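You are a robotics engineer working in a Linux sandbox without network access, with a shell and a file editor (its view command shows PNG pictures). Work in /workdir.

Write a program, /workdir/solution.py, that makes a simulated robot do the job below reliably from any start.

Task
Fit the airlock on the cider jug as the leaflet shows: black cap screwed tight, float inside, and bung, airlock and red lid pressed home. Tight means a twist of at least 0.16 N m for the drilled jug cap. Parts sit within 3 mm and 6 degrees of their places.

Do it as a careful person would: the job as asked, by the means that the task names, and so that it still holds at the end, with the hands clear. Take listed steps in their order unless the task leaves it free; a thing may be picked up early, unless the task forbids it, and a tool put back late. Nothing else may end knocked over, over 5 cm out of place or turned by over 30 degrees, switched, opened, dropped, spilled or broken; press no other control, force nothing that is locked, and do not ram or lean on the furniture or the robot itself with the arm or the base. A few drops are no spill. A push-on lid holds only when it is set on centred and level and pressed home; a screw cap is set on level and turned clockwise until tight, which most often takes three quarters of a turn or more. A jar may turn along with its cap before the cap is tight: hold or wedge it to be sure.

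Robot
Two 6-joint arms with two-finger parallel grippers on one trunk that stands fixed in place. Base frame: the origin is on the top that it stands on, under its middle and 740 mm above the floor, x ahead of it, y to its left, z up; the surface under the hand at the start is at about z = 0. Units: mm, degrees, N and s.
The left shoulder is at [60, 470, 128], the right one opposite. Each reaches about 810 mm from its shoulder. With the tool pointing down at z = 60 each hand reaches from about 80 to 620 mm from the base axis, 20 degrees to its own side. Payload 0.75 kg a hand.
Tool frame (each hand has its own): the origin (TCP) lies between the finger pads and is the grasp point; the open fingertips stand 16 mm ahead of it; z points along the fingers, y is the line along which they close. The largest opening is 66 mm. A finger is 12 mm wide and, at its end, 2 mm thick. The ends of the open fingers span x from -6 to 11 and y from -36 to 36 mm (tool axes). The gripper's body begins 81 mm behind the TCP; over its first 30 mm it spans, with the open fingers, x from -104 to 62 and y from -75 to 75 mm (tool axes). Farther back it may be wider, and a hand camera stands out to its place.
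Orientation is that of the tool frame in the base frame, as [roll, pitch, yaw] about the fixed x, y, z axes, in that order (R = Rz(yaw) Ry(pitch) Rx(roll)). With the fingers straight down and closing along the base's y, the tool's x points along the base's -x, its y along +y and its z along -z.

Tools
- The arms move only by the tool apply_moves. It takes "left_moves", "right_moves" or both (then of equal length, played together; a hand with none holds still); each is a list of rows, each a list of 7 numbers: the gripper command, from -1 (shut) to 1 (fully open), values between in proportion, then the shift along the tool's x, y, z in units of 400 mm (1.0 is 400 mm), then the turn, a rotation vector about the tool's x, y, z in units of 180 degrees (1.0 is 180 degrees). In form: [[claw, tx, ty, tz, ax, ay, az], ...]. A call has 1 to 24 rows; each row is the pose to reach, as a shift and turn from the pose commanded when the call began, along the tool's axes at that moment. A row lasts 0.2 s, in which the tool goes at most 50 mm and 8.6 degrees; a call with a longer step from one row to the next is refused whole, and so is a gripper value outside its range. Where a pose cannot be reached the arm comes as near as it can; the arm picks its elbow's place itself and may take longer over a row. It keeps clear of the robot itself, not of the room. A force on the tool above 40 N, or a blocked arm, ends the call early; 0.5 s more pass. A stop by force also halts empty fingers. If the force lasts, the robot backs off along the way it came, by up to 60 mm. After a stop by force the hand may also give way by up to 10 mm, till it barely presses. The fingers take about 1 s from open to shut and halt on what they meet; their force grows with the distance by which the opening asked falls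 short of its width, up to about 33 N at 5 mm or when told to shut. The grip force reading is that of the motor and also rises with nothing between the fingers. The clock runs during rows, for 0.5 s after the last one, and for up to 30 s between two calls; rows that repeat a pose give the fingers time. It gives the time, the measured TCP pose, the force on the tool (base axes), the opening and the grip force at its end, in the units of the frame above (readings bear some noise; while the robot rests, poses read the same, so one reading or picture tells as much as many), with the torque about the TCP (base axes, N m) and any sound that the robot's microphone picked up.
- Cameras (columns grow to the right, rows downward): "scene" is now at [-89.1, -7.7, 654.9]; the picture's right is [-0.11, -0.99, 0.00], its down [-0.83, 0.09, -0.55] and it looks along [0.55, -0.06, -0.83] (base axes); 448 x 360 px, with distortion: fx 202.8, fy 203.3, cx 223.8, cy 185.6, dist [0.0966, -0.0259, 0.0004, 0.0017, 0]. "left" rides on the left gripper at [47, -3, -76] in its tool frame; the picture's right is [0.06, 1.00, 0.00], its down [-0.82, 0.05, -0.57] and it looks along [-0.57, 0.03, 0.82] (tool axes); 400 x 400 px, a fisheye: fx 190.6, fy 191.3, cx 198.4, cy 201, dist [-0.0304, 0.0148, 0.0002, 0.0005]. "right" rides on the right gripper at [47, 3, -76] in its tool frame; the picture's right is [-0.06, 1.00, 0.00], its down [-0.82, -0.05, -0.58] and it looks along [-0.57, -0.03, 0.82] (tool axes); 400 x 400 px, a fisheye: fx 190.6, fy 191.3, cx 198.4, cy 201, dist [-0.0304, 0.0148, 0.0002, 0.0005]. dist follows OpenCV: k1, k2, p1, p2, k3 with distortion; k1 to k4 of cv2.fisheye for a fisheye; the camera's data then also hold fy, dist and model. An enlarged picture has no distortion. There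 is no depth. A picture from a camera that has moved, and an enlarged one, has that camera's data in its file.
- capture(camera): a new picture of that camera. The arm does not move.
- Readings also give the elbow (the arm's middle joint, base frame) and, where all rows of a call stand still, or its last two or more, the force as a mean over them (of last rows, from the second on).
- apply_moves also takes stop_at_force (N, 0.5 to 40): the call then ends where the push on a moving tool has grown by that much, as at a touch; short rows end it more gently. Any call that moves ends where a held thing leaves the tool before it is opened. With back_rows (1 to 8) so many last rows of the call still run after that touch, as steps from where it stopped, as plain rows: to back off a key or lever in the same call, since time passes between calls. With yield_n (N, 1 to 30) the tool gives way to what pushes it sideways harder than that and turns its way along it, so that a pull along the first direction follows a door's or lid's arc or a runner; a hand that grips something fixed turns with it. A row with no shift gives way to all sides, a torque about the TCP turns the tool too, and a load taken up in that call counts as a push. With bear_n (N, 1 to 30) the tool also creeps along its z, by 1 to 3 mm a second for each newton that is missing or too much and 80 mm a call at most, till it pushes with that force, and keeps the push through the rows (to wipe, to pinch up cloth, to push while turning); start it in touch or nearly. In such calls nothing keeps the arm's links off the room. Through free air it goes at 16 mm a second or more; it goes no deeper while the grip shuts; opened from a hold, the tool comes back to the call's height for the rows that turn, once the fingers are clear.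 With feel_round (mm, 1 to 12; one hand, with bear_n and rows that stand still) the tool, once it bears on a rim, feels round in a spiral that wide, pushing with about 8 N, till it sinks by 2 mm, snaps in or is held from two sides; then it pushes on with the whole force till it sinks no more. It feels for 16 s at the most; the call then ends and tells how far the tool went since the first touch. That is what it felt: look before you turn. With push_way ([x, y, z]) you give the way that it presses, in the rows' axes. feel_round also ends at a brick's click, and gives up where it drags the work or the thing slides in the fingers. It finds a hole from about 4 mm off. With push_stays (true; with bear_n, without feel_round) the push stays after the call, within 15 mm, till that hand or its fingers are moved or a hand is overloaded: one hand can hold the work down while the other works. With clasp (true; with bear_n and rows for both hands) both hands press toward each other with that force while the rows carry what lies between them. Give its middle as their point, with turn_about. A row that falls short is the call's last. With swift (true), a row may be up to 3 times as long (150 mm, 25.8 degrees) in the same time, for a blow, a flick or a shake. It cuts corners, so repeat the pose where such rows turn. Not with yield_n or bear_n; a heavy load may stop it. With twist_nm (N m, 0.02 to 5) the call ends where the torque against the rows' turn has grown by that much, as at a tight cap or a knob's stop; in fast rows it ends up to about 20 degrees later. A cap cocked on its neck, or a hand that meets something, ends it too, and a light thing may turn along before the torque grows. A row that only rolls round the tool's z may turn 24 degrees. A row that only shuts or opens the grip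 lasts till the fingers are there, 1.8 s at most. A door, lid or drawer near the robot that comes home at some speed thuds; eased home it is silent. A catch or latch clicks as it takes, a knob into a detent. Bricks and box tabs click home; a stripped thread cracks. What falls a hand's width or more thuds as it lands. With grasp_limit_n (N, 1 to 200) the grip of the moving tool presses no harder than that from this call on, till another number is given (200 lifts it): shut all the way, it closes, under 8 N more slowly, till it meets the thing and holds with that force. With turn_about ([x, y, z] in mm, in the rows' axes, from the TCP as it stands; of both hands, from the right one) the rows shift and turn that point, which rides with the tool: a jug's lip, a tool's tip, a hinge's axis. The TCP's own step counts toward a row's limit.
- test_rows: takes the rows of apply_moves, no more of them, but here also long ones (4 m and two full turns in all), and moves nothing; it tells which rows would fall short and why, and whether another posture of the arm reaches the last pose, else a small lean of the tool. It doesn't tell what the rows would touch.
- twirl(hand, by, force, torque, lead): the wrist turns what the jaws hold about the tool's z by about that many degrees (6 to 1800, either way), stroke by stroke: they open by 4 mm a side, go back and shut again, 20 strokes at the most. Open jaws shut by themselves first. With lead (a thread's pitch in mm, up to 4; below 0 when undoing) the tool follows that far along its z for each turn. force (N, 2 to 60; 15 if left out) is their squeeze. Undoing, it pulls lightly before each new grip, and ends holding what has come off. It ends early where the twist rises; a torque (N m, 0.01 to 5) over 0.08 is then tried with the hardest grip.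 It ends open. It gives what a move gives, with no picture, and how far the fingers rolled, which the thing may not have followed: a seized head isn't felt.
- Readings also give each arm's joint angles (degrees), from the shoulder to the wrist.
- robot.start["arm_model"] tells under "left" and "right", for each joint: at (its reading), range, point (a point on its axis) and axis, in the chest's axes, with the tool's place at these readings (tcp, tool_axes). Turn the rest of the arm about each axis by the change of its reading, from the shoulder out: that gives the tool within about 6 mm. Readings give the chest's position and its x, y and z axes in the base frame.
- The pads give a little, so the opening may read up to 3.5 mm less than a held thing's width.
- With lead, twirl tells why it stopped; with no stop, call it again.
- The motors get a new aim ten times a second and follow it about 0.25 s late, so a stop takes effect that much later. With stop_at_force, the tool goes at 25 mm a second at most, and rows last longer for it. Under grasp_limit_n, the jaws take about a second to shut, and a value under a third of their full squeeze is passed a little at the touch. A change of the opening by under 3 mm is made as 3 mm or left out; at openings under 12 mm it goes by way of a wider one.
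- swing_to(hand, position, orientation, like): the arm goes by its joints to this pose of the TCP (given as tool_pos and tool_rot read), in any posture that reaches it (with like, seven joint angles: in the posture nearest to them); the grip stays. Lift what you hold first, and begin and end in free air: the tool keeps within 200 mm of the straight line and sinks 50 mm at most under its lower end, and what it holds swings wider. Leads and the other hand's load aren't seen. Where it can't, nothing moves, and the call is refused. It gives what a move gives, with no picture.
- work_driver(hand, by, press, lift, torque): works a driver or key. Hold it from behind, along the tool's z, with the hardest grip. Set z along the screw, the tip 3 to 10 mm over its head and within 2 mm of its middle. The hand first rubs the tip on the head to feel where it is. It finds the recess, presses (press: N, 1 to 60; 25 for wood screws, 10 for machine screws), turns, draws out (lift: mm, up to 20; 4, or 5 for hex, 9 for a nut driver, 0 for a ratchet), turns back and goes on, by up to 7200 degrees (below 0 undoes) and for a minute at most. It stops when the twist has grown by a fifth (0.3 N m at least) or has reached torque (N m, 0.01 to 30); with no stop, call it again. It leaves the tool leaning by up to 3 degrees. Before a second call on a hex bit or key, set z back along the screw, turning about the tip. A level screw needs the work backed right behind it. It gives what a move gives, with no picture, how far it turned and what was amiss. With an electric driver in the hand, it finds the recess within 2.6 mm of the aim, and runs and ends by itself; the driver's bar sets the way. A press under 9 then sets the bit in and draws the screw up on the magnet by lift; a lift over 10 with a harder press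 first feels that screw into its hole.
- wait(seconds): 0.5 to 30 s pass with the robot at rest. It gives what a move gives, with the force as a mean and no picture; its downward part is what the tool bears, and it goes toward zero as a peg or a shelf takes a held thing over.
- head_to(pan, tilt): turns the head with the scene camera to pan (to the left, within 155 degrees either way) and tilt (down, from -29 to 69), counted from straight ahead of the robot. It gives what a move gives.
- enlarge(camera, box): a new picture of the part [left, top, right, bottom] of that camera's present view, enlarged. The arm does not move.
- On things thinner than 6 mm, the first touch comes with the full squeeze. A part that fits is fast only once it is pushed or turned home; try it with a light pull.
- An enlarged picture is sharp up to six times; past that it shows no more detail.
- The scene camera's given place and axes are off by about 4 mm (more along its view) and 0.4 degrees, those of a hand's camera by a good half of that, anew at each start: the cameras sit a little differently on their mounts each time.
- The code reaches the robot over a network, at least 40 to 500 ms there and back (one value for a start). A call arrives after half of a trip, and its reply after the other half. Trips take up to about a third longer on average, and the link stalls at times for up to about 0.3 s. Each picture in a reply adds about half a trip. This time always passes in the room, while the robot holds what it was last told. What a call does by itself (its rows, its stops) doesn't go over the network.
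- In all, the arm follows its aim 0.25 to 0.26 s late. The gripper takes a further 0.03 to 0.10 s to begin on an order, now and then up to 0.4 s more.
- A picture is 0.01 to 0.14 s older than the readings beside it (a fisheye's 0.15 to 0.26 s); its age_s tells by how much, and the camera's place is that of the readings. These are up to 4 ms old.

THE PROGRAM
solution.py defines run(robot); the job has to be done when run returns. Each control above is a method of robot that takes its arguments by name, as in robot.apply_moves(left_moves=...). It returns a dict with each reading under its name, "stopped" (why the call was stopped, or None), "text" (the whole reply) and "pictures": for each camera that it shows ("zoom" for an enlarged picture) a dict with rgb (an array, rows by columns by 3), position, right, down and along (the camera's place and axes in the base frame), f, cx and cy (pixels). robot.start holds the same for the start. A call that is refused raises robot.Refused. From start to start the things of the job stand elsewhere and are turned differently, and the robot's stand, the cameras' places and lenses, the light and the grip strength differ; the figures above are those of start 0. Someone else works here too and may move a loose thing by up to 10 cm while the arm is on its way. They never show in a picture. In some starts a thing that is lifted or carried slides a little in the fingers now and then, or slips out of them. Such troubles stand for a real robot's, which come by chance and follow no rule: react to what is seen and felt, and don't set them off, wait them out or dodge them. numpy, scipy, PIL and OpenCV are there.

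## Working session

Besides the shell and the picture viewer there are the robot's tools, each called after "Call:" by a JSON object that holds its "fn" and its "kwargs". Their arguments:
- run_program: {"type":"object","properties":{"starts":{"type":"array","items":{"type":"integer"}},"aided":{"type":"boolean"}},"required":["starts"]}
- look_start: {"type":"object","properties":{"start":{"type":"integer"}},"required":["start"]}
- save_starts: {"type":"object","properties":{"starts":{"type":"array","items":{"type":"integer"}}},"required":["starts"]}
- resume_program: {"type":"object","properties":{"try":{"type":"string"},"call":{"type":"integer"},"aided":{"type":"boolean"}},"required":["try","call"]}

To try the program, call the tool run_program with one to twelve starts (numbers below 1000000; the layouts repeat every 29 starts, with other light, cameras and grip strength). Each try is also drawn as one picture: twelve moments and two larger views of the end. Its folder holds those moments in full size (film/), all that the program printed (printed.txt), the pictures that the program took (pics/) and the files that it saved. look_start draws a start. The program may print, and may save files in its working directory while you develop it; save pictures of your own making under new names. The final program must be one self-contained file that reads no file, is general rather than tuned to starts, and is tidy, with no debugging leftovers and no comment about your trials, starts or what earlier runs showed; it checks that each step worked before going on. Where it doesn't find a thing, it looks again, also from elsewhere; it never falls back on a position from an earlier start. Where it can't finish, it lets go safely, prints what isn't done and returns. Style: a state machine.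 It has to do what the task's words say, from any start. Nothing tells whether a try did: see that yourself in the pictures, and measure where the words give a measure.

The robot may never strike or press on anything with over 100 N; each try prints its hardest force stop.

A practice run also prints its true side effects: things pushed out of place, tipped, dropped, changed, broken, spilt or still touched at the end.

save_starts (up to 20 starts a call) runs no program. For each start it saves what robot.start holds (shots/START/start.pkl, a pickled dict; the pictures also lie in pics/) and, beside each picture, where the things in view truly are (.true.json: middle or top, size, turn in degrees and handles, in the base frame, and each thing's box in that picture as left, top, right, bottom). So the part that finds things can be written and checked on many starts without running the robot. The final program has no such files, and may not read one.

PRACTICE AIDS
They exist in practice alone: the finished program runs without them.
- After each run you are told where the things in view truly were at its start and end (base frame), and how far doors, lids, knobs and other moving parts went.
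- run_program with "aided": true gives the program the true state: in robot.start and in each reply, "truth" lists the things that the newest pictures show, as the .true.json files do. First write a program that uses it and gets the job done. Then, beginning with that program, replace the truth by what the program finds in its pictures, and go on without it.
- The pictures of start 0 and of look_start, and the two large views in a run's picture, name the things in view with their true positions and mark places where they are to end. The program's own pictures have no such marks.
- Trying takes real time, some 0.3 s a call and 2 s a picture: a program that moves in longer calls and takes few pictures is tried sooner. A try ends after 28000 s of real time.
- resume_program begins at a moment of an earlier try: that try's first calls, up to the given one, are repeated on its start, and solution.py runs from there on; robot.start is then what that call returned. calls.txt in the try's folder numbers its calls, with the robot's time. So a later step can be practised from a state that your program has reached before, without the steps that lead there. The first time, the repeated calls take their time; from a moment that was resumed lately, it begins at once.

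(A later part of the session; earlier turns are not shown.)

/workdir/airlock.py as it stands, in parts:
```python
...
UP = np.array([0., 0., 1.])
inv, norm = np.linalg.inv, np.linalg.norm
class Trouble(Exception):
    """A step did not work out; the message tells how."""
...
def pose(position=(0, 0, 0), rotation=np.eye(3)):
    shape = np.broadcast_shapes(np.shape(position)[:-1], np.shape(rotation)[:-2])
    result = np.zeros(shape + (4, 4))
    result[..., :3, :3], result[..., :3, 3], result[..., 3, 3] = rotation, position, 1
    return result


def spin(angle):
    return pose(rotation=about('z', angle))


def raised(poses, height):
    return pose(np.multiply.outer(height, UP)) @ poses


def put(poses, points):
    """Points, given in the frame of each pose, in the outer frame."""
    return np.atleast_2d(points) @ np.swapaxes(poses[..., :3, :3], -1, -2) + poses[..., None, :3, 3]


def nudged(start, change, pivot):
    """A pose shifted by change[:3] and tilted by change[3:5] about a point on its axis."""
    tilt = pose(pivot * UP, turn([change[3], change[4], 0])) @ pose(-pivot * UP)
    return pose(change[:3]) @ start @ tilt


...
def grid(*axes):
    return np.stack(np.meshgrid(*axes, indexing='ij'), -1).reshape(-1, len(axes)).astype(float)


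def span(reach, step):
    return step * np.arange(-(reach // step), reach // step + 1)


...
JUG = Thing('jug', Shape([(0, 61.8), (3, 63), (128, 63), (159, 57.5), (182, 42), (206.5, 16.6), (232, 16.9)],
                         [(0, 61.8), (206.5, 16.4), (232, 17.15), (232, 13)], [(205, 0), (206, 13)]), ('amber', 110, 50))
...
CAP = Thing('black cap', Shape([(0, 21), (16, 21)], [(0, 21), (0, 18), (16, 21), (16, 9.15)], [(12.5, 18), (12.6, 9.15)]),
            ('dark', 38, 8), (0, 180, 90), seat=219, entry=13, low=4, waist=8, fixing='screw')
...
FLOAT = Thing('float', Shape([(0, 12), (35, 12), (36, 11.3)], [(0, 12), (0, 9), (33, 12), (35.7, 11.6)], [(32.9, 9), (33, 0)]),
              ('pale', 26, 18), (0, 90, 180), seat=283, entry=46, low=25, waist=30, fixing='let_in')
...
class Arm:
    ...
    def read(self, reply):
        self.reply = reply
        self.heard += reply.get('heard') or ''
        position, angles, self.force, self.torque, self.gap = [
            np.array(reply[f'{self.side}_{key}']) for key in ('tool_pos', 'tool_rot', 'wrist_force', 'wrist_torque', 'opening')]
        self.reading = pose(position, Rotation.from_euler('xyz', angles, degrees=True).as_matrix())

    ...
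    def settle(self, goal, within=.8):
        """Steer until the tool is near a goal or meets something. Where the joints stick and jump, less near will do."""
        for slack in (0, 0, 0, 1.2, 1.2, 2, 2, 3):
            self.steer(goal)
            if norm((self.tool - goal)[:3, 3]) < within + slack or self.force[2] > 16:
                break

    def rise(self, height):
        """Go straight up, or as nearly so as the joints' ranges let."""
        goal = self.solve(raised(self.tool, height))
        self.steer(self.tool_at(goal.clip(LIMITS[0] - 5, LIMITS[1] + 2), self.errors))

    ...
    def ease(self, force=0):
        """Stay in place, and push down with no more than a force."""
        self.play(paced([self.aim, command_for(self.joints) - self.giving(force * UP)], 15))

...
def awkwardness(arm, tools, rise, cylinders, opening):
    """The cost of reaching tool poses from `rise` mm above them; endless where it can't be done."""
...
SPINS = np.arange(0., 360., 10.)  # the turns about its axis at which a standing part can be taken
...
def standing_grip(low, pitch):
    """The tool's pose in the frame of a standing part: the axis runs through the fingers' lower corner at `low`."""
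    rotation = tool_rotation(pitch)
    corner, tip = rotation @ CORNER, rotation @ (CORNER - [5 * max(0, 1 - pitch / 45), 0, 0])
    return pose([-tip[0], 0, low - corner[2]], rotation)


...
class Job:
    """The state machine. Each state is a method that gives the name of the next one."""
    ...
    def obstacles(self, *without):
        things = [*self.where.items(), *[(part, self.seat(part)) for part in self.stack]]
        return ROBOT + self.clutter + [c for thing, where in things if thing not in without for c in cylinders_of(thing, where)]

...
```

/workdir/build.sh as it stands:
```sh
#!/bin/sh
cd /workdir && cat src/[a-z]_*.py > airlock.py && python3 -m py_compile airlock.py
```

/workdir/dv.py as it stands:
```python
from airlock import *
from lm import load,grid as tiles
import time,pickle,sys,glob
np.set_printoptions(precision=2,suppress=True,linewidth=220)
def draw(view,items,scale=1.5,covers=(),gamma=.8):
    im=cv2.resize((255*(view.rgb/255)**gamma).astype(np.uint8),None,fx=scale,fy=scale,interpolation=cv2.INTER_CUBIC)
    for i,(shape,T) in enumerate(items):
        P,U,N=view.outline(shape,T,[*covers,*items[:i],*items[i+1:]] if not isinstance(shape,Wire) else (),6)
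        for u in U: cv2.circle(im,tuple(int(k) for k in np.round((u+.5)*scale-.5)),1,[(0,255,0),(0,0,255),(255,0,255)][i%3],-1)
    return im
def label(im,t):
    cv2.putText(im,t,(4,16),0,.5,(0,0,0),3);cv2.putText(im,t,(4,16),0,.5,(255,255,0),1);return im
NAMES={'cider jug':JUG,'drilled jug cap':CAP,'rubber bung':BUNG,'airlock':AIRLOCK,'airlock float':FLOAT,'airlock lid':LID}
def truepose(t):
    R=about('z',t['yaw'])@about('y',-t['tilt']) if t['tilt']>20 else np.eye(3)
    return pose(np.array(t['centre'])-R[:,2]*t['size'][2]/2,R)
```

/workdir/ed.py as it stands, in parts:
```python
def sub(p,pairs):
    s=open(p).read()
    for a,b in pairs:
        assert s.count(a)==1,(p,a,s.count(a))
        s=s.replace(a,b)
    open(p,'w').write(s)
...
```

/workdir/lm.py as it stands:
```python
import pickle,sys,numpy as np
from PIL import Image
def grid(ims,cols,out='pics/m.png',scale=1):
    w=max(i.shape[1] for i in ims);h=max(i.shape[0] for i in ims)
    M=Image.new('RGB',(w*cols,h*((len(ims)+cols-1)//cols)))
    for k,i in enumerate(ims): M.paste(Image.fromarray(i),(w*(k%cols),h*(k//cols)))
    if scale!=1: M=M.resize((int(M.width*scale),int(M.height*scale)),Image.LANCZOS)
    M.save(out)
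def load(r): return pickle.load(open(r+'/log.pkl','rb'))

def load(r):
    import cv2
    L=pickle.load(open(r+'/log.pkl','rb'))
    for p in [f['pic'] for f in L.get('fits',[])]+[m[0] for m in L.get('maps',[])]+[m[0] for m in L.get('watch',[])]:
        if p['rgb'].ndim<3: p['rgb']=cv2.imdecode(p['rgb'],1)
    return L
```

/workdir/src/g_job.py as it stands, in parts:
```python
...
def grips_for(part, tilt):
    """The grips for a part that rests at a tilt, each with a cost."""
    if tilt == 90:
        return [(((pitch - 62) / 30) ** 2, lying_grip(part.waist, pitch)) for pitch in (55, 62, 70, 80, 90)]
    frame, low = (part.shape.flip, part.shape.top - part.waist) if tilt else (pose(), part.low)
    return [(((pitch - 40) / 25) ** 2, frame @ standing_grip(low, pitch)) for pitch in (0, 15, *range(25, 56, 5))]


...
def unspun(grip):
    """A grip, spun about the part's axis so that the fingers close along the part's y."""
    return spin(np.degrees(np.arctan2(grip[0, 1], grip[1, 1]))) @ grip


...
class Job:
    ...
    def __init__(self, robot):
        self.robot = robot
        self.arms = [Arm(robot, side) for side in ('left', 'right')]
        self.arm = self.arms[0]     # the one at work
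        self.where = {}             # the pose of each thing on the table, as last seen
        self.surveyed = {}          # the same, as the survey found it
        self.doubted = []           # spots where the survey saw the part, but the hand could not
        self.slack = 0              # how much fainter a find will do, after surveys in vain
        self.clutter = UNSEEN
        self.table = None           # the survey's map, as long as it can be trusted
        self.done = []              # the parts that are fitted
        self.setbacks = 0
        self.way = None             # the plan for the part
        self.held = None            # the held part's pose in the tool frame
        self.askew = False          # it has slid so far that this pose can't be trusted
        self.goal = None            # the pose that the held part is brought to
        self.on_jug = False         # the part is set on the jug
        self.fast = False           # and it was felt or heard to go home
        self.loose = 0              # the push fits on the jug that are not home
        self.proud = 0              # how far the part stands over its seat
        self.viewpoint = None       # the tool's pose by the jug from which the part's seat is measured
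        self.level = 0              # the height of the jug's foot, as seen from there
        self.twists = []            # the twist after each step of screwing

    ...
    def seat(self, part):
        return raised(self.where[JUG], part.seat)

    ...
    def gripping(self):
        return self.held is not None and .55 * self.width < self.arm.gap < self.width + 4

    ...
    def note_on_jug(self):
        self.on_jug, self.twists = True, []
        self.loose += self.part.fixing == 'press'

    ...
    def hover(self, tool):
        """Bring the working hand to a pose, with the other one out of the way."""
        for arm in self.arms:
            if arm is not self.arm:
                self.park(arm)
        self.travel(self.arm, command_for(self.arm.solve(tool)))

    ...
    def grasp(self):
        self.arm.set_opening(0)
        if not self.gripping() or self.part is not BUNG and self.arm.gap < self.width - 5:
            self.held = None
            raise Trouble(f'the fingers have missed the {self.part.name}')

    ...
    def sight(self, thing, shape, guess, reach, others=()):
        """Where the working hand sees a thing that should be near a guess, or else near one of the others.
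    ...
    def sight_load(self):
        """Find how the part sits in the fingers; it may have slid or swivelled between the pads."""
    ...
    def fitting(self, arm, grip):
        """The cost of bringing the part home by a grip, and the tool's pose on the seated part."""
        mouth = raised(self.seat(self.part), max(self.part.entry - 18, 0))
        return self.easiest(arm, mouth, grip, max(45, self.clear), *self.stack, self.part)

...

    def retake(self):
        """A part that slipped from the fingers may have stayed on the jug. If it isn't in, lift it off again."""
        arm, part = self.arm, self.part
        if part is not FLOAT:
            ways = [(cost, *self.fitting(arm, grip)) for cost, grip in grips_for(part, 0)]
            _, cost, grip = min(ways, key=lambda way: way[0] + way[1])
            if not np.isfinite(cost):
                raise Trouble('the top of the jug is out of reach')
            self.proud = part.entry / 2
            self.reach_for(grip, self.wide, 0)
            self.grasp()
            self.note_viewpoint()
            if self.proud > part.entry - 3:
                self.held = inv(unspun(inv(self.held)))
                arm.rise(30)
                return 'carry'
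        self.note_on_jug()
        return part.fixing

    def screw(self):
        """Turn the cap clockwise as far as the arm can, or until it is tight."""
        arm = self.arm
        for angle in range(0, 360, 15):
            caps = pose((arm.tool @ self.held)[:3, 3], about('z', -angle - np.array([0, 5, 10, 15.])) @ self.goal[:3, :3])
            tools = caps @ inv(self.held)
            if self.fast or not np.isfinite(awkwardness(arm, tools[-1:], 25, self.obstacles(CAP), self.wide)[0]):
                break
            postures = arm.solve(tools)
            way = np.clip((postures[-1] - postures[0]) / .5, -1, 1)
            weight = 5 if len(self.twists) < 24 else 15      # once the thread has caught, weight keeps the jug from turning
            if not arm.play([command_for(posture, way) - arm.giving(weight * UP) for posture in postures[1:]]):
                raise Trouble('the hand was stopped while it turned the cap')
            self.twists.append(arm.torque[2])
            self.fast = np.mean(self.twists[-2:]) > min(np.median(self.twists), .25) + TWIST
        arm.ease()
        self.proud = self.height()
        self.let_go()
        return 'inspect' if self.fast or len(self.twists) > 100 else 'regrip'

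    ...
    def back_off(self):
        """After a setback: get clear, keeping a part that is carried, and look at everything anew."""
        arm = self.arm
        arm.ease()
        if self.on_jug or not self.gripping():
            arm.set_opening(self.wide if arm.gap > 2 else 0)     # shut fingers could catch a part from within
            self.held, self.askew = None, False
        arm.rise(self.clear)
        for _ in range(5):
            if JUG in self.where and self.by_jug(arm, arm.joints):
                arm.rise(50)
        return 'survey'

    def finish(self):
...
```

View /workdir/pics/m.png

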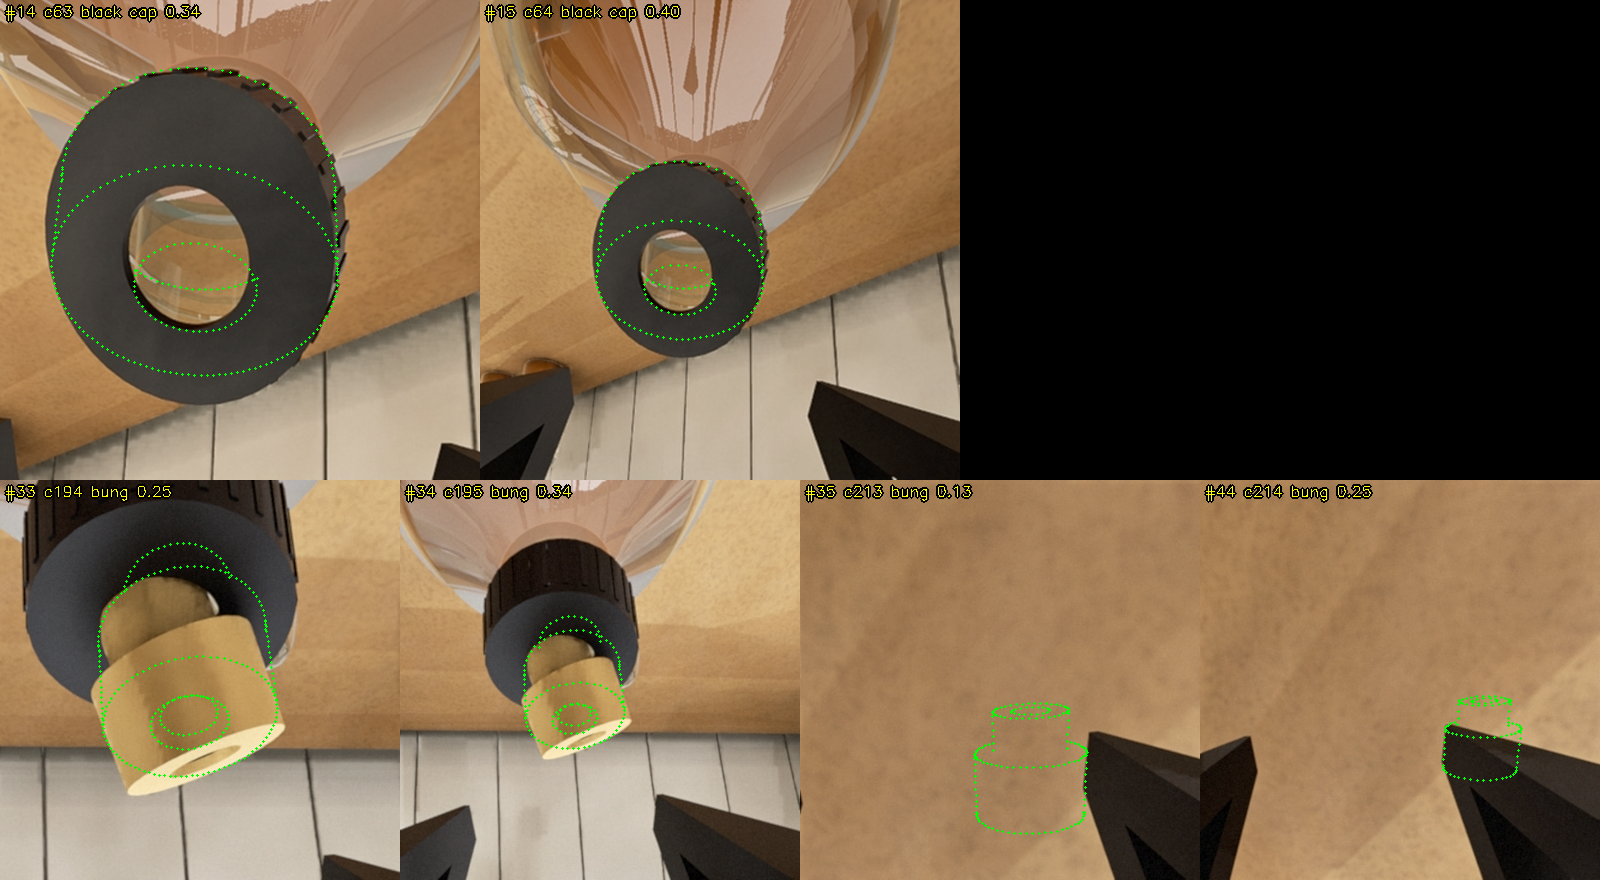

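```bash
cd /workdir; cp -r src src_v6; cat ed.py; python3 - <<'EOF'
p='/workdir/src/g_job.py'
s=open(p).read()
a=s.index("    def retake(self):");b=s.index("    def screw(self):")
new='''    def retake(self):
        """A part that slipped from the fingers may have stayed on the jug, perhaps cocked: lift it off again."""
        arm, part = self.arm, self.part
        if part is FLOAT:                # it falls into its place
            self.note_on_jug()
            return 'let_in'
        _, cost, grip = min([(cost, *self.fitting(arm, grip)) for cost, grip in grips_for(part, 0)],
                            key=lambda way: way[0] + way[1])
        if not np.isfinite(cost):
            raise Trouble('the top of the jug is out of reach')
        perched, arm.opening = raised(self.seat(part), part.entry / 2), self.wide
        self.hover(raised(perched @ grip, self.clear + 8))
        cocked = [nudged(perched, [0, 0, 0, *lean], part.low) for lean in grid(span(30, 15), span(30, 15))]
        seen = self.sight(part, part.shape, perched, 12, cocked)
        arm.settle(pose(put(seen, part.low * UP)[0] - part.low * UP) @ grip)
        self.held = inv(unspun(grip))
        self.grasp()
        arm.rise(30)
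        self.sight_load()
        return 'carry'

'''
s=s[:a]+new+s[b:]
open(p,'w').write(s)
EOF
./build.sh; grep -n "viewpoint" src/g_job.py
```

```text
def sub(p,pairs):
    s=open(p).read()
    for a,b in pairs:
        assert s.count(a)==1,(p,a,s.count(a))
        s=s.replace(a,b)
    open(p,'w').write(s)
def between(p,a,b,new):
    s=open(p).read();i=s.index(a);j=s.index(b,i) if b else len(s)
    open(p,'w').write(s[:i]+new+s[j:])
85:        self.viewpoint = None       # the tool's pose by the jug from which the part's seat is measured
153:    def note_viewpoint(self):
154:        self.viewpoint = inv(self.where[JUG]) @ self.over_goal(max(self.part.entry + 24, self.clear))
392:        if JUG in found and self.viewpoint is not None:
475:        self.note_viewpoint()
495:                self.note_viewpoint()
605:        self.hover(raised(self.where[JUG] @ self.viewpoint, 8 * (self.setbacks % 3)))
613:        self.on_jug, self.fast, self.viewpoint, self.setbacks, self.slack = False, False, None, 0, 0
```

Call:
{"fn": "run_program", "kwargs": {"starts": [206,211,212,213], "aided": true}}

```text
start 206: the program ran to its end; ended at 833 s after 664 calls; force stops 0; side effects: none; picture: runs/028_start206/film.png
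truly, at the start (base frame, mm): cider jug middle [460.0, 28.0, 116.0], turned -165.0 degrees; airlock float middle [198.0, 63.0, 18.0], turned -62.0 degrees; drilled jug cap middle [272.0, 374.0, 8.0], turned -114.0 degrees; rubber bung middle [160.0, 127.0, 13.0], turned 56.0 degrees; airlock middle [142.0, -1.0, 18.0], turned 180.0 degrees; airlock lid middle [415.0, -277.0, 7.0], turned -111.0 degrees; leaflet middle [603.0, 442.0, 133.0], turned -98.0 degrees; scrumpy bottle middle [670.0, -550.0, 125.0], turned -101.0 degrees
truly, at the end (base frame, mm): cider jug middle [454.0, 35.0, 116.0], turned -163.0 degrees; airlock float middle [455.0, 33.0, 301.0], turned 34.0 degrees; drilled jug cap middle [454.0, 35.0, 227.0], turned -46.0 degrees; rubber bung middle [454.0, 35.0, 238.0], turned 21.0 degrees; airlock middle [454.0, 35.0, 282.0], turned -153.0 degrees; airlock lid middle [454.0, 35.0, 326.0], turned 89.0 degrees
   chosen ['black cap', 'bung', 'airlock', 'float', 'red lid']
   DROPPED black cap at jug
set_on: the black cap is not in the fingers
   DROPPED bung at jug
set_on: the bung is not in the fingers
pick: the bung is not where it was
   DROPPED airlock at jug
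set_on: the airlock is not in the fingers
   DROPPED float at jug
set_on: the float is not in the fingers
   DROPPED red lid at jug
set_on: the red lid is not in the fingers
The airlock is fitted.

start 211: the program ran to its end; ended at 608 s after 419 calls; force stops 0; side effects: none; picture: runs/028_start211/film.png
truly, at the start (base frame, mm): cider jug middle [356.0, -164.0, 116.0], turned 41.0 degrees; airlock float middle [127.0, -96.0, 18.0], turned 36.0 degrees; drilled jug cap middle [262.0, 139.0, 8.0], turned -102.0 degrees; rubber bung middle [84.0, 174.0, 13.0], turned 103.0 degrees; airlock middle [168.0, 50.0, 18.0], turned -134.0 degrees; airlock lid middle [90.0, -228.0, 7.0], turned -50.0 degrees; airlock block middle [200.0, -70.0, 13.0], turned -90.0 degrees
truly, at the end (base frame, mm): cider jug middle [356.0, -164.0, 116.0], turned 41.0 degrees; airlock float middle [357.0, -162.0, 301.0], turned 56.0 degrees; drilled jug cap middle [356.0, -164.0, 227.0], turned -99.0 degrees; rubber bung middle [356.0, -164.0, 238.0], turned -48.0 degrees; airlock middle [356.0, -164.0, 282.0], turned 111.0 degrees; airlock lid middle [356.0, -164.0, 326.0], turned 9.0 degrees
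   chosen ['bung', 'float']
   MOVED c24 drilled jug cap [262.0, 139.0, 8.0]->[303.0, 208.0, 8.0]
pick: the fingers have missed the black cap
   DROPPED bung at jug
set_on: the bung is not in the fingers
   DROPPED float at jug
set_on: the float is not in the fingers
The airlock is fitted.

start 212: the program ran to its end; ended at 936 s after 460 calls; force stops 0; side effects: none; picture: runs/028_start212/film.png
truly, at the start (base frame, mm): cider jug middle [296.0, 18.0, 116.0], turned 78.0 degrees; airlock float middle [257.0, -94.0, 18.0], turned -145.0 degrees; drilled jug cap middle [273.0, 351.0, 8.0], turned 158.0 degrees; rubber bung middle [303.0, 128.0, 13.0], turned 57.0 degrees; airlock middle [185.0, -335.0, 18.0], turned -117.0 degrees; airlock lid middle [78.0, -69.0, 7.0], turned -7.0 degrees; airlock block middle [200.0, -170.0, 13.0], turned -90.0 degrees; leaflet middle [567.0, 221.0, 133.0], turned -79.0 degrees
truly, at the end (base frame, mm): cider jug middle [294.0, 19.0, 116.0], turned 74.0 degrees; airlock float middle [257.0, -94.0, 18.0], turned -145.0 degrees; drilled jug cap middle [294.0, 19.0, 227.0], turned 157.0 degrees; rubber bung middle [293.0, 18.0, 240.0], turned 71.0 degrees; airlock middle [185.0, -335.0, 18.0], turned -117.0 degrees; airlock lid middle [78.0, -69.0, 7.0], turned -7.0 degrees
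   chosen ['black cap', 'bung', 'airlock', 'float']
   DROPPED black cap at jug
set_on: the black cap is not in the fingers
   DROPPED bung at jug
set_on: the bung is not in the fingers
pick: the bung is not where it was
pick: the bung is not where it was
plan: no hand can bring the bung to the jug
pick: the bung is not where it was
pick: the bung is not where it was
pick: the bung is not where it was
pick: the bung is not where it was
Not fitted: bung, airlock, float, red lid.

start 213: the program ran to its end; ended at 1086 s after 552 calls; force stops 0; side effects: none; picture: runs/028_start213/film.png
truly, at the start (base frame, mm): cider jug middle [319.0, 154.0, 116.0], turned 67.0 degrees; airlock float middle [105.0, -284.0, 18.0], turned 46.0 degrees; drilled jug cap middle [125.0, 127.0, 8.0], turned 148.0 degrees; rubber bung middle [107.0, -43.0, 13.0], turned 19.0 degrees; airlock middle [492.0, -299.0, 18.0], turned 58.0 degrees; airlock lid middle [309.0, -138.0, 7.0], turned 60.0 degrees; airlock block middle [250.0, -270.0, 13.0], turned -90.0 degrees; leaflet middle [582.0, 69.0, 133.0], turned -83.0 degrees
truly, at the end (base frame, mm): cider jug middle [312.0, 155.0, 116.0], turned 69.0 degrees; airlock float middle [105.0, -284.0, 18.0], turned 46.0 degrees; drilled jug cap middle [312.0, 155.0, 227.0], turned -96.0 degrees; rubber bung middle [312.0, 155.0, 238.0], turned 45.0 degrees; airlock middle [312.0, 154.0, 283.0], turned -78.0 degrees; airlock lid middle [309.0, -138.0, 7.0], turned 60.0 degrees
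   chosen ['black cap', 'airlock', 'float', 'red lid']
   DROPPED black cap at jug
set_on: the black cap is not in the fingers
   DROPPED airlock at jug
set_on: the airlock is not in the fingers
retake: the top of the jug is out of reach
retake: the top of the jug is out of reach
retake: the top of the jug is out of reach
retake: the top of the jug is out of reach
retake: the top of the jug is out of reach
retake: the top of the jug is out of reach
retake: the top of the jug is out of reach
retake: the top of the jug is out of reach
retake: the top of the jug is out of reach
retake: the top of the jug is out of reach
Not fitted: airlock, float, red lid.
```

```bash
cd /workdir; python3 - <<'EOF'
from ed import *
p='/workdir/src/g_job.py'
sub(p,[("""        _, cost, grip = min([(cost, *self.fitting(arm, grip)) for cost, grip in grips_for(part, 0)],
                            key=lambda way: way[0] + way[1])
""","""        cost, grip = self.fitting(arm, self.way.grip)
"""),
("""        arm = self.arm
        arm.ease()
        if self.on_jug or not self.gripping():
""","""        arm = self.arm
        arm.ease()
        slipped = self.held is not None and not self.gripping() and not self.on_jug
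        if self.on_jug or not self.gripping():
"""),
("""                arm.rise(50)
        return 'survey'
""","""                arm.rise(50)
        return 'retake' if slipped and self.table and self.viewpoint is not None and self.part is not FLOAT else 'survey'
""")])
EOF
./build.sh; grep -n -E "^>|TROUBLE|DROPPED|map#" runs/028_start212/log.txt | grep -A30 "DROPPED bung" | cut -c1-150
```

```text
123:   DROPPED bung at jug
124:   TROUBLE set_on c237: Trouble('the bung is not in the fingers')
125:> back_off  bung l c237 t396 gap 0.0 F [-4.   4.8 -3.4] q [-55.   8.  73. -22.  66.  40.] off [ 1.8  0.5 52.5]
126:> survey    bung l c239 t399 gap 0.0 F [-6.1  8.8 -6.8] q [-55.   9.  66. -21.  71.  38.]
127:   map#6 jug @0 (array([296.,  22., 116.]), array([0., 0., 1.]))
128:   map#6 airlock @90 (array([ 185., -334.,   18.]), array([0.4, 0.9, 0. ]))
129:   map#6 red lid @0 (array([ 77., -65.,   6.]), array([0., 0., 1.]))
130:   map#6 float @0 (array([257., -91.,  18.]), array([0., 0., 1.]))
131:   map#6 block @0 (array([ 199., -167.,    0.]), array([0., 0., 1.]))
132:   map#6 bung @0 None
133:   map#6 bung @90 None
134:   map#6 bung @180 None
135:   map#7 bung @0 None
136:   map#7 bung @90 None
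137:   map#7 bung @180 None
138:   map#8 bung @0 None
139:   map#8 bung @90 (array([250., 313.,  14.]), array([1. , 0.3, 0. ]))
140:> plan      bung l c254 t454 gap 0.0 F [-0.6 -1.5 -4.3] q [ 30. -35.  96.  -0. 105.   0.]
141:> pick      bung l c254 t454 gap 0.0 F [-0.6 -1.5 -4.3] q [ 30. -35.  96.  -0. 105.   0.]
160:   TROUBLE pick c257: Trouble('the bung is not where it was')
161:> back_off  bung l c257 t459 gap 47.3 F [-5.2  4.3 -0.1] q [-28.   5. 120. -13.  79. -38.]
162:> survey    bung l c259 t468 gap 47.3 F [-0.6  0.3 -5.3] q [-28.   2. 118. -12.  84. -39.]
163:   map#9 jug @0 (array([299.,  22., 116.]), array([0., 0., 1.]))
164:   map#9 airlock @90 (array([ 185., -333.,   18.]), array([0.4, 0.9, 0. ]))
165:   map#9 red lid @0 (array([ 77., -65.,   6.]), array([0., 0., 1.]))
166:   map#9 float @0 (array([257., -91.,  18.]), array([0., 0., 1.]))
167:   map#9 block @0 (array([ 199., -167.,    0.]), array([0., 0., 1.]))
168:   map#9 bung @90 None
169:   map#9 bung @0 None
170:   map#9 bung @180 None
171:   map#10 bung @90 (array([ 316., -106.,   14.]), array([ 1. , -0.3,  0. ]))
```

Call:
{"fn": "run_program", "kwargs": {"starts": [212,213,214,215,216,217], "aided": true}}

```text
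start 212: the program ran to its end; ended at 668 s after 449 calls; force stops 0; side effects: none; picture: runs/029_start212/film.png
truly, at the start (base frame, mm): cider jug middle [296.0, 18.0, 116.0], turned 78.0 degrees; airlock float middle [257.0, -94.0, 18.0], turned -145.0 degrees; drilled jug cap middle [273.0, 351.0, 8.0], turned 158.0 degrees; rubber bung middle [303.0, 128.0, 13.0], turned 57.0 degrees; airlock middle [185.0, -335.0, 18.0], turned -117.0 degrees; airlock lid middle [78.0, -69.0, 7.0], turned -7.0 degrees; airlock block middle [200.0, -170.0, 13.0], turned -90.0 degrees; leaflet middle [567.0, 221.0, 133.0], turned -79.0 degrees
truly, at the end (base frame, mm): cider jug middle [295.0, 18.0, 116.0], turned 76.0 degrees; airlock float middle [295.0, 16.0, 301.0], turned 161.0 degrees; drilled jug cap middle [295.0, 18.0, 227.0], turned 157.0 degrees; rubber bung middle [295.0, 18.0, 238.0], turned 87.0 degrees; airlock middle [295.0, 18.0, 282.0], turned -158.0 degrees; airlock lid middle [295.0, 18.0, 326.0], turned -107.0 degrees
   chosen ['black cap', 'bung', 'airlock', 'float']
   DROPPED black cap at jug
set_on: the black cap is not in the fingers
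   DROPPED bung at jug
set_on: the bung is not in the fingers
   DROPPED airlock at jug
set_on: the airlock is not in the fingers
   DROPPED float at jug
set_on: the float is not in the fingers
The airlock is fitted.

start 213: the program ran to its end; ended at 596 s after 473 calls; force stops 0; side effects: none; picture: runs/029_start213/film.png
truly, at the start (base frame, mm): cider jug middle [319.0, 154.0, 116.0], turned 67.0 degrees; airlock float middle [105.0, -284.0, 18.0], turned 46.0 degrees; drilled jug cap middle [125.0, 127.0, 8.0], turned 148.0 degrees; rubber bung middle [107.0, -43.0, 13.0], turned 19.0 degrees; airlock middle [492.0, -299.0, 18.0], turned 58.0 degrees; airlock lid middle [309.0, -138.0, 7.0], turned 60.0 degrees; airlock block middle [250.0, -270.0, 13.0], turned -90.0 degrees; leaflet middle [582.0, 69.0, 133.0], turned -83.0 degrees
truly, at the end (base frame, mm): cider jug middle [319.0, 154.0, 116.0], turned 64.0 degrees; drilled jug cap middle [319.0, 154.0, 227.0], turned 86.0 degrees; rubber bung middle [319.0, 154.0, 238.0], turned 113.0 degrees; airlock middle [319.0, 154.0, 282.0], turned 14.0 degrees; airlock lid middle [319.0, 154.0, 326.0], turned 50.0 degrees
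   chosen ['black cap', 'airlock', 'float', 'red lid']
   DROPPED black cap at jug
set_on: the black cap is not in the fingers
   !! call 232 heard thud, thud
   DROPPED airlock at jug
set_on: the airlock is not in the fingers
retake: the fingers have missed the airlock
   DROPPED float at jug
set_on: the float is not in the fingers
pick: the float is not where it was
   DROPPED red lid at jug
set_on: the red lid is not in the fingers
The airlock is fitted.

start 214: the program ran to its end; ended at 601 s after 503 calls; force stops 0; side effects: none; picture: runs/029_start214/film.png
truly, at the start (base frame, mm): cider jug middle [430.0, 54.0, 116.0], turned -19.0 degrees; airlock float middle [318.0, -68.0, 18.0], turned 141.0 degrees; drilled jug cap middle [199.0, -136.0, 8.0], turned -67.0 degrees; rubber bung middle [60.0, 140.0, 13.0], turned -144.0 degrees; airlock middle [159.0, 8.0, 18.0], turned 37.0 degrees; airlock lid middle [277.0, -328.0, 7.0], turned -97.0 degrees; airlock block middle [250.0, -220.0, 13.0], turned -90.0 degrees; leaflet middle [630.0, 199.0, 133.0], turned -90.0 degrees
truly, at the end (base frame, mm): cider jug middle [429.0, 54.0, 116.0], turned -20.0 degrees; airlock float middle [430.0, 52.0, 301.0], turned 91.0 degrees; drilled jug cap middle [429.0, 54.0, 227.0], turned -97.0 degrees; rubber bung middle [429.0, 54.0, 238.0], turned 129.0 degrees; airlock middle [429.0, 54.0, 282.0], turned -113.0 degrees; airlock lid middle [429.0, 54.0, 326.0], turned -137.0 degrees
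   chosen ['black cap', 'float']
   DROPPED black cap at jug
set_on: the black cap is not in the fingers
   DROPPED float at jug
set_on: the float is not in the fingers
plan: no hand can bring the float to the jug
The airlock is fitted.

start 215: the program ran to its end; ended at 1047 s after 750 calls; force stops 0; side effects: none; picture: runs/029_start215/film.png
truly, at the start (base frame, mm): cider jug middle [425.0, -59.0, 116.0], turned 136.0 degrees; airlock float middle [141.0, -211.0, 18.0], turned -169.0 degrees; drilled jug cap middle [197.0, 252.0, 8.0], turned -163.0 degrees; rubber bung middle [105.0, -10.0, 13.0], turned 160.0 degrees; airlock middle [335.0, 85.0, 18.0], turned 15.0 degrees; airlock lid middle [264.0, -15.0, 7.0], turned 46.0 degrees; airlock block middle [250.0, -170.0, 13.0], turned -90.0 degrees; leaflet middle [613.0, 340.0, 133.0], turned -105.0 degrees
truly, at the end (base frame, mm): cider jug middle [425.0, -58.0, 116.0], turned 137.0 degrees; airlock float middle [141.0, -211.0, 18.0], turned -169.0 degrees; drilled jug cap middle [425.0, -58.0, 229.0], turned -106.0 degrees; rubber bung middle [105.0, -10.0, 13.0], turned 160.0 degrees; airlock middle [335.0, 85.0, 18.0], turned 15.0 degrees; airlock lid middle [264.0, -15.0, 7.0], turned 46.0 degrees
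   chosen ['black cap', 'bung', 'airlock', 'red lid']
   MOVED c19 drilled jug cap [197.0, 252.0, 8.0]->[243.0, 297.0, 8.0]
   MOVED c20 drilled jug cap [243.0, 297.0, 8.0]->[253.0, 307.0, 8.0]
pick: the fingers have missed the black cap
   DROPPED black cap at jug
set_on: the black cap is not in the fingers
screw: row 1 steps farther than a row can; nothing moved
screw: row 1 steps farther than a row can; nothing moved
screw: row 1 steps farther than a row can; nothing moved
screw: row 1 steps farther than a row can; nothing moved
screw: row 1 steps farther than a row can; nothing moved
screw: row 1 steps farther than a row can; nothing moved
screw: row 1 steps farther than a row can; nothing moved
screw: row 1 steps farther than a row can; nothing moved
screw: row 1 steps farther than a row can; nothing moved
Not fitted: black cap, bung, airlock, float, red lid.

start 216: the program ran to its end; ended at 674 s after 596 calls; force stops 0; side effects: none; picture: runs/029_start216/film.png
truly, at the start (base frame, mm): cider jug middle [374.0, 158.0, 116.0], turned 145.0 degrees; airlock float middle [194.0, -53.0, 18.0], turned -4.0 degrees; drilled jug cap middle [148.0, 185.0, 8.0], turned 124.0 degrees; rubber bung middle [241.0, 210.0, 13.0], turned 82.0 degrees; airlock middle [225.0, 69.0, 18.0], turned -58.0 degrees; airlock lid middle [289.0, -105.0, 7.0], turned 5.0 degrees; leaflet middle [610.0, 319.0, 133.0], turned -90.0 degrees; scrumpy bottle middle [640.0, -500.0, 125.0], turned -76.0 degrees; scrumpy bottle middle [620.0, -600.0, 125.0], turned -101.0 degrees; airlock block middle [200.0, -170.0, 13.0], turned -90.0 degrees
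truly, at the end (base frame, mm): cider jug middle [375.0, 158.0, 116.0], turned 137.0 degrees; drilled jug cap middle [375.0, 158.0, 227.0], turned -144.0 degrees; rubber bung middle [375.0, 158.0, 238.0], turned -68.0 degrees; airlock middle [375.0, 158.0, 282.0], turned 176.0 degrees; airlock lid middle [375.0, 158.0, 326.0], turned 63.0 degrees
   chosen ['black cap', 'bung', 'airlock']
   DROPPED black cap at jug
set_on: the black cap is not in the fingers
   MOVED c172 rubber bung [230.0, 213.0, 14.0]->[152.0, 231.0, 13.0]
pick: the bung is not where it was
   DROPPED bung at jug
set_on: the bung is not in the fingers
   DROPPED airlock at jug
set_on: the airlock is not in the fingers
   !! call 483 stopped: stopped in row 16 (left hand): the held thing left the tool; the commanded pose is now the measured one
   !! call 483 heard thud, thud
carry: the hand was stopped on its way
The airlock is fitted.

start 217: the program ran to its end; ended at 548 s after 385 calls; force stops 0; side effects: none; picture: runs/029_start217/film.png
truly, at the start (base frame, mm): cider jug middle [369.0, 113.0, 116.0], turned 3.0 degrees; airlock float middle [234.0, -110.0, 18.0], turned 131.0 degrees; drilled jug cap middle [264.0, -45.0, 8.0], turned -157.0 degrees; rubber bung middle [265.0, 218.0, 13.0], turned -130.0 degrees; airlock middle [408.0, -47.0, 18.0], turned 67.0 degrees; airlock lid middle [415.0, -169.0, 7.0], turned 29.0 degrees; airlock block middle [250.0, -220.0, 13.0], turned -90.0 degrees; leaflet middle [605.0, 146.0, 133.0], turned -85.0 degrees
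truly, at the end (base frame, mm): cider jug middle [370.0, 113.0, 116.0], turned 2.0 degrees; airlock float middle [370.0, 114.0, 301.0], turned 123.0 degrees; drilled jug cap middle [370.0, 113.0, 227.0], turned 174.0 degrees; rubber bung middle [370.0, 113.0, 238.0], turned -102.0 degrees; airlock middle [370.0, 113.0, 282.0], turned -94.0 degrees; airlock lid middle [370.0, 113.0, 326.0], turned 19.0 degrees
   chosen ['float', 'red lid']
   DROPPED float at jug
set_on: the float is not in the fingers
   DROPPED red lid at jug
set_on: the red lid is not in the fingers
The airlock is fitted.
```

```bash
cd /workdir; grep -n -E "^>|TROUBLE|DROPPED|twists|fit#" runs/029_start215/log.txt | grep -A60 "DROPPED" | cut -c1-170 | grep -v "fit#" | head -50; tail -32 src/g_job.py
```

```text
52:   DROPPED black cap at jug
53:   TROUBLE set_on c60: Trouble('the black cap is not in the fingers')
54:> back_off   cap l c60 t79 gap 0.0 F [ 4.1 -3.8  3.5] q [-53.  33.  40.  -9.  62.  20.] off [ 0.2 -0.4 53.4]
55:> retake     cap l c62 t81 gap 0.0 F [-9.7 13.4 -6.8] q [-53.  38.  27.  -8.  71.  18.]
66:> carry      cap l c68 t90 gap 40.8 F [-7.9 12.4 -5.8] q [-56.  30.  49.  -1.  55.   8.] off [ 1.  -0.2 36.3]
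69:> set_on     cap l c71 t92 gap 40.8 F [-7.9 13.7 -6.9] q [-56.  31.  45.  -0.  58.   7.] off [ 0.8  3.  47.6]
73:> screw      cap l c88 t106 gap 40.6 F [-6.5  8.3 -3.1] q [-56.  29.  55.  -1.  50.   8.] off [-0.3 -0.4  8.2]
74:   twists 1 [0.13] proud 9.2
75:> regrip     cap l c92 t111 gap 61.6 F [-10.7  12.8  -5.9] q [-52.  35.  40. -14.  64.  28.]
77:> screw      cap l c96 t115 gap 41.6 F [  8.9 -12.3   2.5] q [-56.  25.  65.  -2.  38.  11.] off [-1.1 -0.1  7.3]
78:   twists 3 [0.13 0.17 0.09] proud 9.1
79:> regrip     cap l c101 t121 gap 61.6 F [-11.1  12.3  -6.5] q [-47.  36.  42. -31.  65.  50.]
81:> screw      cap l c107 t127 gap 41.6 F [ 4.2 -6.1 -0.3] q [-56.  25.  64.  -3.  39.  10.] off [-2.  -1.5  8.3]
82:   twists 5 [0.13 0.17 0.09 0.12 0.12] proud 10.0
83:> regrip     cap l c112 t133 gap 61.6 F [-11.   12.4  -6.9] q [-47.  37.  38. -30.  67.  48.]
85:> screw      cap l c119 t141 gap 41.6 F [-5.4  7.6 -0.1] q [-56.  26.  64.  -3.  39.  10.] off [-1.8 -2.   8. ]
86:   twists 7 [0.17 0.09 0.12 0.12 0.14 0.11] proud 9.5
87:> regrip     cap l c124 t146 gap 61.6 F [-10.2   9.5  -4. ] q [-47.  36.  41. -31.  65.  49.]
89:> screw      cap l c132 t155 gap 41.6 F [ 3.7 -4.1 -0.2] q [-56.  25.  65.  -3.  38.  10.] off [-0.8 -0.5  4.8]
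90:   twists 9 [0.12 0.12 0.14 0.11 0.12 0.14] proud 6.7
91:> regrip     cap l c137 t161 gap 61.6 F [-11.8  13.2  -5.9] q [-47.  37.  40. -31.  66.  49.]
93:> screw      cap l c144 t168 gap 41.6 F [-2.7  2.5  3.4] q [-56.  25.  65.  -3.  39.  10.] off [-1.4 -0.9  6.5]
94:   twists 11 [0.14 0.11 0.12 0.14 0.1  0.18] proud 8.2
95:> regrip     cap l c149 t174 gap 61.6 F [-11.5  11.7  -7.1] q [-47.  37.  40. -30.  67.  49.]
97:> screw      cap l c157 t183 gap 41.6 F [ 4.9 -6.8  0. ] q [-56.  25.  65.  -3.  38.  10.] off [0.1 0.1 7. ]
98:   twists 13 [0.12 0.14 0.1  0.18 0.14 0.17] proud 8.8
99:> regrip     cap l c162 t189 gap 61.6 F [-11.8  12.7  -6.1] q [-47.  37.  39. -31.  67.  48.]
101:> screw      cap l c171 t198 gap 41.6 F [ 5.6 -9.1 -1. ] q [-56.  25.  65.  -2.  39.  10.] off [-1.1  0.4  5. ]
102:   twists 13 [0.12 0.14 0.1  0.18 0.14 0.17] proud 5.1
103:> regrip     cap l c174 t202 gap 61.6 F [-6.8 10.3 -5. ] q [-56.  26.  60.  -2.  44.  10.]
105:> screw      cap l c183 t211 gap 41.6 F [ 2.8 -6.   0.7] q [-56.  25.  64.  -3.  39.  10.] off [-0.9 -0.9  6.6]
106:   twists 15 [0.1  0.18 0.14 0.17 0.13 0.11] proud 8.5
107:> regrip     cap l c188 t216 gap 61.6 F [-11.2  12.5  -6.7] q [-47.  37.  38. -31.  67.  48.]
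109:> screw      cap l c193 t222 gap 41.6 F [ 4.9 -7.1 -0.2] q [-56.  25.  66.  -4.  38.  11.] off [-1.9 -1.   4.2]
110:   twists 15 [0.1  0.18 0.14 0.17 0.13 0.11] proud 4.3
111:> regrip     cap l c196 t225 gap 61.6 F [-6.6 10.3 -4.4] q [-56.  25.  60.  -2.  43.  10.]
        self.hover(raised(self.where[JUG] @ self.viewpoint, 8 * (self.setbacks % 3)))
        if part is FLOAT:
            self.sight_jug(10)
            self.level = self.where[JUG][2, 3]
        tilt = self.sight_fitted(5 if part is FLOAT else 10)
        if not self.fast or self.proud > 4.5 or tilt > 6:
            raise Trouble(f'the {part.name} is not home')
        self.done.append(part)
        self.on_jug, self.fast, self.viewpoint, self.setbacks, self.slack = False, False, None, 0, 0
        return 'plan'

    def back_off(self):
        """After a setback: get clear, keeping a part that is carried, and look at everything anew."""
        arm = self.arm
        arm.ease()
        slipped = self.held is not None and not self.gripping() and not self.on_jug
        if self.on_jug or not self.gripping():
            arm.set_opening(self.wide if arm.gap > 2 else 0)     # shut fingers could catch a part from within
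            self.held, self.askew = None, False
        arm.rise(self.clear)
        for _ in range(5):
            if JUG in self.where and self.by_jug(arm, arm.joints):
                arm.rise(50)
        return 'retake' if slipped and self.table and self.viewpoint is not None and self.part is not FLOAT else 'survey'

    def finish(self):
        for arm in self.arms:
            self.park(arm)


def run(robot):
    Job(robot).run()
```

```bash
cd /workdir; grep -n -E "^>|TROUBLE|DROPPED|twists|fit#" runs/029_start215/log.txt | grep -v "fit#" | grep -B8 -A14 -m1 "TROUBLE screw" | cut -c1-170; grep -E "^> (plan|pick|carry)" runs/029_start215/log.txt | head -8|cut -c1-150; echo; for d in runs/02[4-9]*; do echo -n "$(basename $d | cut -c10-):$(grep -c '^> regrip' $d/log.txt) "; done
```

```text
147:> regrip     cap l c302 t339 gap 61.6 F [-7.4 11.1 -4.8] q [-56.  26.  58.  -2.  45.   9.]
149:> screw      cap l c309 t346 gap 41.6 F [-7.3 10.2 -0.6] q [-56.  26.  64.  -2.  39.  10.] off [-1.5 -1.1  3.5]
150:   twists 29 [0.12 0.16 0.17 0.2  0.14 0.2 ] proud 5.0
151:> regrip     cap l c314 t352 gap 61.6 F [-10.6  13.   -6.6] q [-47.  37.  40. -31.  65.  48.]
153:> screw      cap l c321 t360 gap 41.6 F [ 2.9 -4.4  0.3] q [-56.  25.  65.  -3.  38.  10.] off [-1.4 -0.7  3.2]
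154:   twists 29 [0.12 0.16 0.17 0.2  0.14 0.2 ] proud 3.2
155:> regrip     cap l c324 t363 gap 61.6 F [-7.2 11.  -4. ] q [-56.  26.  59.  -2.  43.  10.]
157:> screw      cap l c331 t370 gap 41.6 F [  6.8 -12.1   2.4] q [-56.  25.  66.  -3.  37.  10.] off [-0.5 -0.9  3.8]
158:   TROUBLE screw c331: Refused('row 1 steps farther than a row can; nothing moved')
159:   twists 29 [0.12 0.16 0.17 0.2  0.14 0.2 ] proud 3.1
160:> back_off   cap l c331 t370 gap 41.6 F [  6.8 -12.1   2.4] q [-56.  25.  66.  -3.  37.  10.] off [-0.5 -0.9  3.8]
161:> survey     cap l c334 t373 gap 61.6 F [-6.3  9.8 -4. ] q [-56.  25.  60.  -2.  43.  10.]
180:> plan       cap l c360 t425 gap 61.6 F [3.6 1.  4.5] q [ 30. -35.  95.   0. 105.   0.]
181:> regrip     cap l c360 t425 gap 61.6 F [3.6 1.  4.5] q [ 30. -35.  95.   0. 105.   0.]
183:> screw      cap l c369 t439 gap 41.6 F [-4.4  7.6 -0.2] q [-56.  26.  64.  -2.  38.   9.] off [ 0.4 -1.2  3.9]
184:   twists 31 [0.17 0.2  0.14 0.2  0.13 0.16] proud 5.0
185:> regrip     cap l c374 t445 gap 62.4 F [-11.3  12.8  -6.2] q [-47.  37.  39. -31.  66.  48.]
187:> screw      cap l c385 t456 gap 41.6 F [ 3.4 -5.2  0.2] q [-56.  25.  65.  -3.  38.  10.] off [-1.   0.2  2.5]
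188:   twists 31 [0.17 0.2  0.14 0.2  0.13 0.16] proud 2.5
189:> regrip     cap l c388 t460 gap 62.4 F [-6.9 11.3 -5. ] q [-56.  26.  59.  -2.  44.   9.]
191:> screw      cap l c395 t466 gap 41.6 F [-4.8  6.7 -0.1] q [-56.  26.  65.  -2.  39.  10.] off [-2.3 -0.9  2.9]
192:   twists 33 [0.14 0.2  0.13 0.16 0.16 0.21] proud 4.4
193:> regrip     cap l c400 t472 gap 62.4 F [-11.   11.9  -5.5] q [-47.  36.  41. -31.  65.  48.]
> plan       cap l c11 t10 gap 66.0 F [ 2.3 -1.1  1.5] q [ 29. -35.  95.   0. 105.  -1.]
> pick       cap l c11 t10 gap 66.0 F [ 2.3 -1.1  1.5] q [ 29. -35.  95.   0. 105.  -1.]
> plan       cap l c31 t38 gap 0.0 F [ 0.2 -0.6 -3.9] q [ 30. -34.  96.  -0. 105.   0.]
> pick       cap l c31 t38 gap 0.0 F [ 0.2 -0.6 -3.9] q [ 30. -34.  96.  -0. 105.   0.]
> carry      cap l c42 t57 gap 41.3 F [ 1.1  0.1 -5.7] q [ -73.    3.  131.   42.   75. -138.]
> carry      cap l c68 t90 gap 40.8 F [-7.9 12.4 -5.8] q [-56.  30.  49.  -1.  55.   8.] off [ 1.  -0.2 36.3]
> plan       cap l c360 t425 gap 61.6 F [3.6 1.  4.5] q [ 30. -35.  95.   0. 105.   0.]
> plan       cap l c446 t548 gap 62.4 F [3.7 1.1 4.2] q [ 29. -34.  95.   0. 105.  -0.]

174:3 175:2 176:3 177:6 178:0 179:6 180:3 181:4 182:2 183:5 184:2 185:5 186:8 187:2 188:2 189:7 190:3 191:2 192:6 193:4 194:6 195:4 196:2 197:2 198:3 199:2 200:10 201:5 202:5 203:3 204:2 205:0 206:0 207:4 208:3 209:2 210:4 211:2 206:6 211:2 212:5 213:2 212:5 213:2 214:6 215:38 216:2 217:2 
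```

```bash
cd /workdir; grep -l "twists 0 " runs/02*/log.txt; python3 - <<'EOF'
import glob,re
for f in sorted(glob.glob('/workdir/runs/02[4-9]*/log.txt')):
    t=[int(m) for m in re.findall(r'twists (\d+) ',open(f).read())]
    d=[b-a for a,b in zip([0]+t,t)]
    if 0 in d or len(d)>6: print(f.split('/')[3],d, re.findall(r'> screw +cap (\w)',open(f).read())[0])
EOF
cat > q7.py <<'EOF'
from dv import *
import pickle,time
st=pickle.load(open('shots/0/start.pkl','rb')) if os.path.exists('shots/0/start.pkl') else None
class R: start=st
job=Job(R)
job.clutter=[]
def stroke(self,arm):
    strokes=[]
    for pitch in range(0,61,10):
        grips=spin(SPINS)@standing_grip(CAP.low,pitch)
        costs=awkwardness(arm,self.seat(CAP)@grips,35,self.obstacles(CAP),self.wide)
        strokes.append(max(np.argmin(np.r_[np.roll(costs[::-1],k+1)<2.2,False]) for k in range(36)))
    return max(strokes)
t=time.time()
for x in range(250,541,40):
    row=[]
    for y in range(-240,241,40):
        job.where[JUG]=pose([x,y,0]);a=job.arms[0]
        c=min(cost+job.fitting(a,g)[0] for cost,g in grips_for(CAP,0))
        row.append(f'{stroke(job,a):2d}/{c:3.1f}')
    print(x,' '.join(row))
print(time.time()-t)
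EOF
sed -i '1a import os' q7.py; python3 q7.py
```

```text
024_start177 [2, 8, 8, 8, 8, 8, 7] l
024_start179 [8, 8, 9, 9, 8, 8, 1] r
025_start186 [2, 6, 6, 6, 6, 6, 6, 6, 6] l
025_start189 [4, 7, 7, 7, 7, 7, 7, 3] r
025_start192 [2, 7, 8, 8, 8, 8, 8] l
025_start194 [4, 8, 8, 8, 8, 8, 6] r
026_start200 [3, 5, 5, 5, 5, 5, 5, 5, 5, 5, 1] l
028_start206 [3, 8, 8, 8, 8, 8, 6] l
029_start214 [3, 9, 9, 9, 9, 9, 1] l
029_start215 [1, 2, 2, 2, 2, 2, 2, 0, 2, 0, 2, 2, 2, 0, 2, 0, 2, 2, 0, 2, 0, 0, 2, 0, 2, 0, 0, 0, 0, 0, 2, 0, 0, 2, 0, 0, 0, 0, 0] l
250  0/inf  6/1.9  8/1.3 11/1.1 13/1.0 15/1.0 18/1.0 34/1.0 34/1.0 34/1.0 34/1.0 34/1.0 34/1.0
290  0/inf  5/inf  9/1.4 11/1.1 13/1.0 16/1.0 17/1.0 19/1.0 34/1.0 34/1.0 34/1.0 34/1.0 34/1.0
330  0/inf  3/inf  7/1.6 10/1.2 12/1.1 14/1.0 15/1.0 18/1.0 32/1.0 34/1.0 34/1.0 34/1.0 34/1.0
370  0/inf  0/inf  6/2.2  8/1.4 11/1.1 13/1.0 14/1.0 16/1.0 19/1.0 34/1.0 34/1.0 34/1.0 34/1.0
410  0/inf  0/inf  3/inf  7/1.6  9/1.2 12/1.1 14/1.0 15/1.0 17/1.0 18/1.0 34/1.0 34/1.0 34/1.0
450  0/inf  0/inf  0/inf  5/inf  8/1.4 10/1.2 13/1.1 14/1.0 16/1.0 17/1.0 19/1.0 32/1.0 34/1.0
490  0/inf  0/inf  0/inf  0/inf  6/2.0  9/1.4 10/1.1 12/1.1 14/1.0 15/1.0 16/1.0 18/1.0 19/1.0
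530  0/inf  0/inf  0/inf  0/inf  3/inf  6/1.8  8/1.4 10/1.1 13/1.1 14/1.0 14/1.0 15/1.0 17/1.0
1.760298490524292
```

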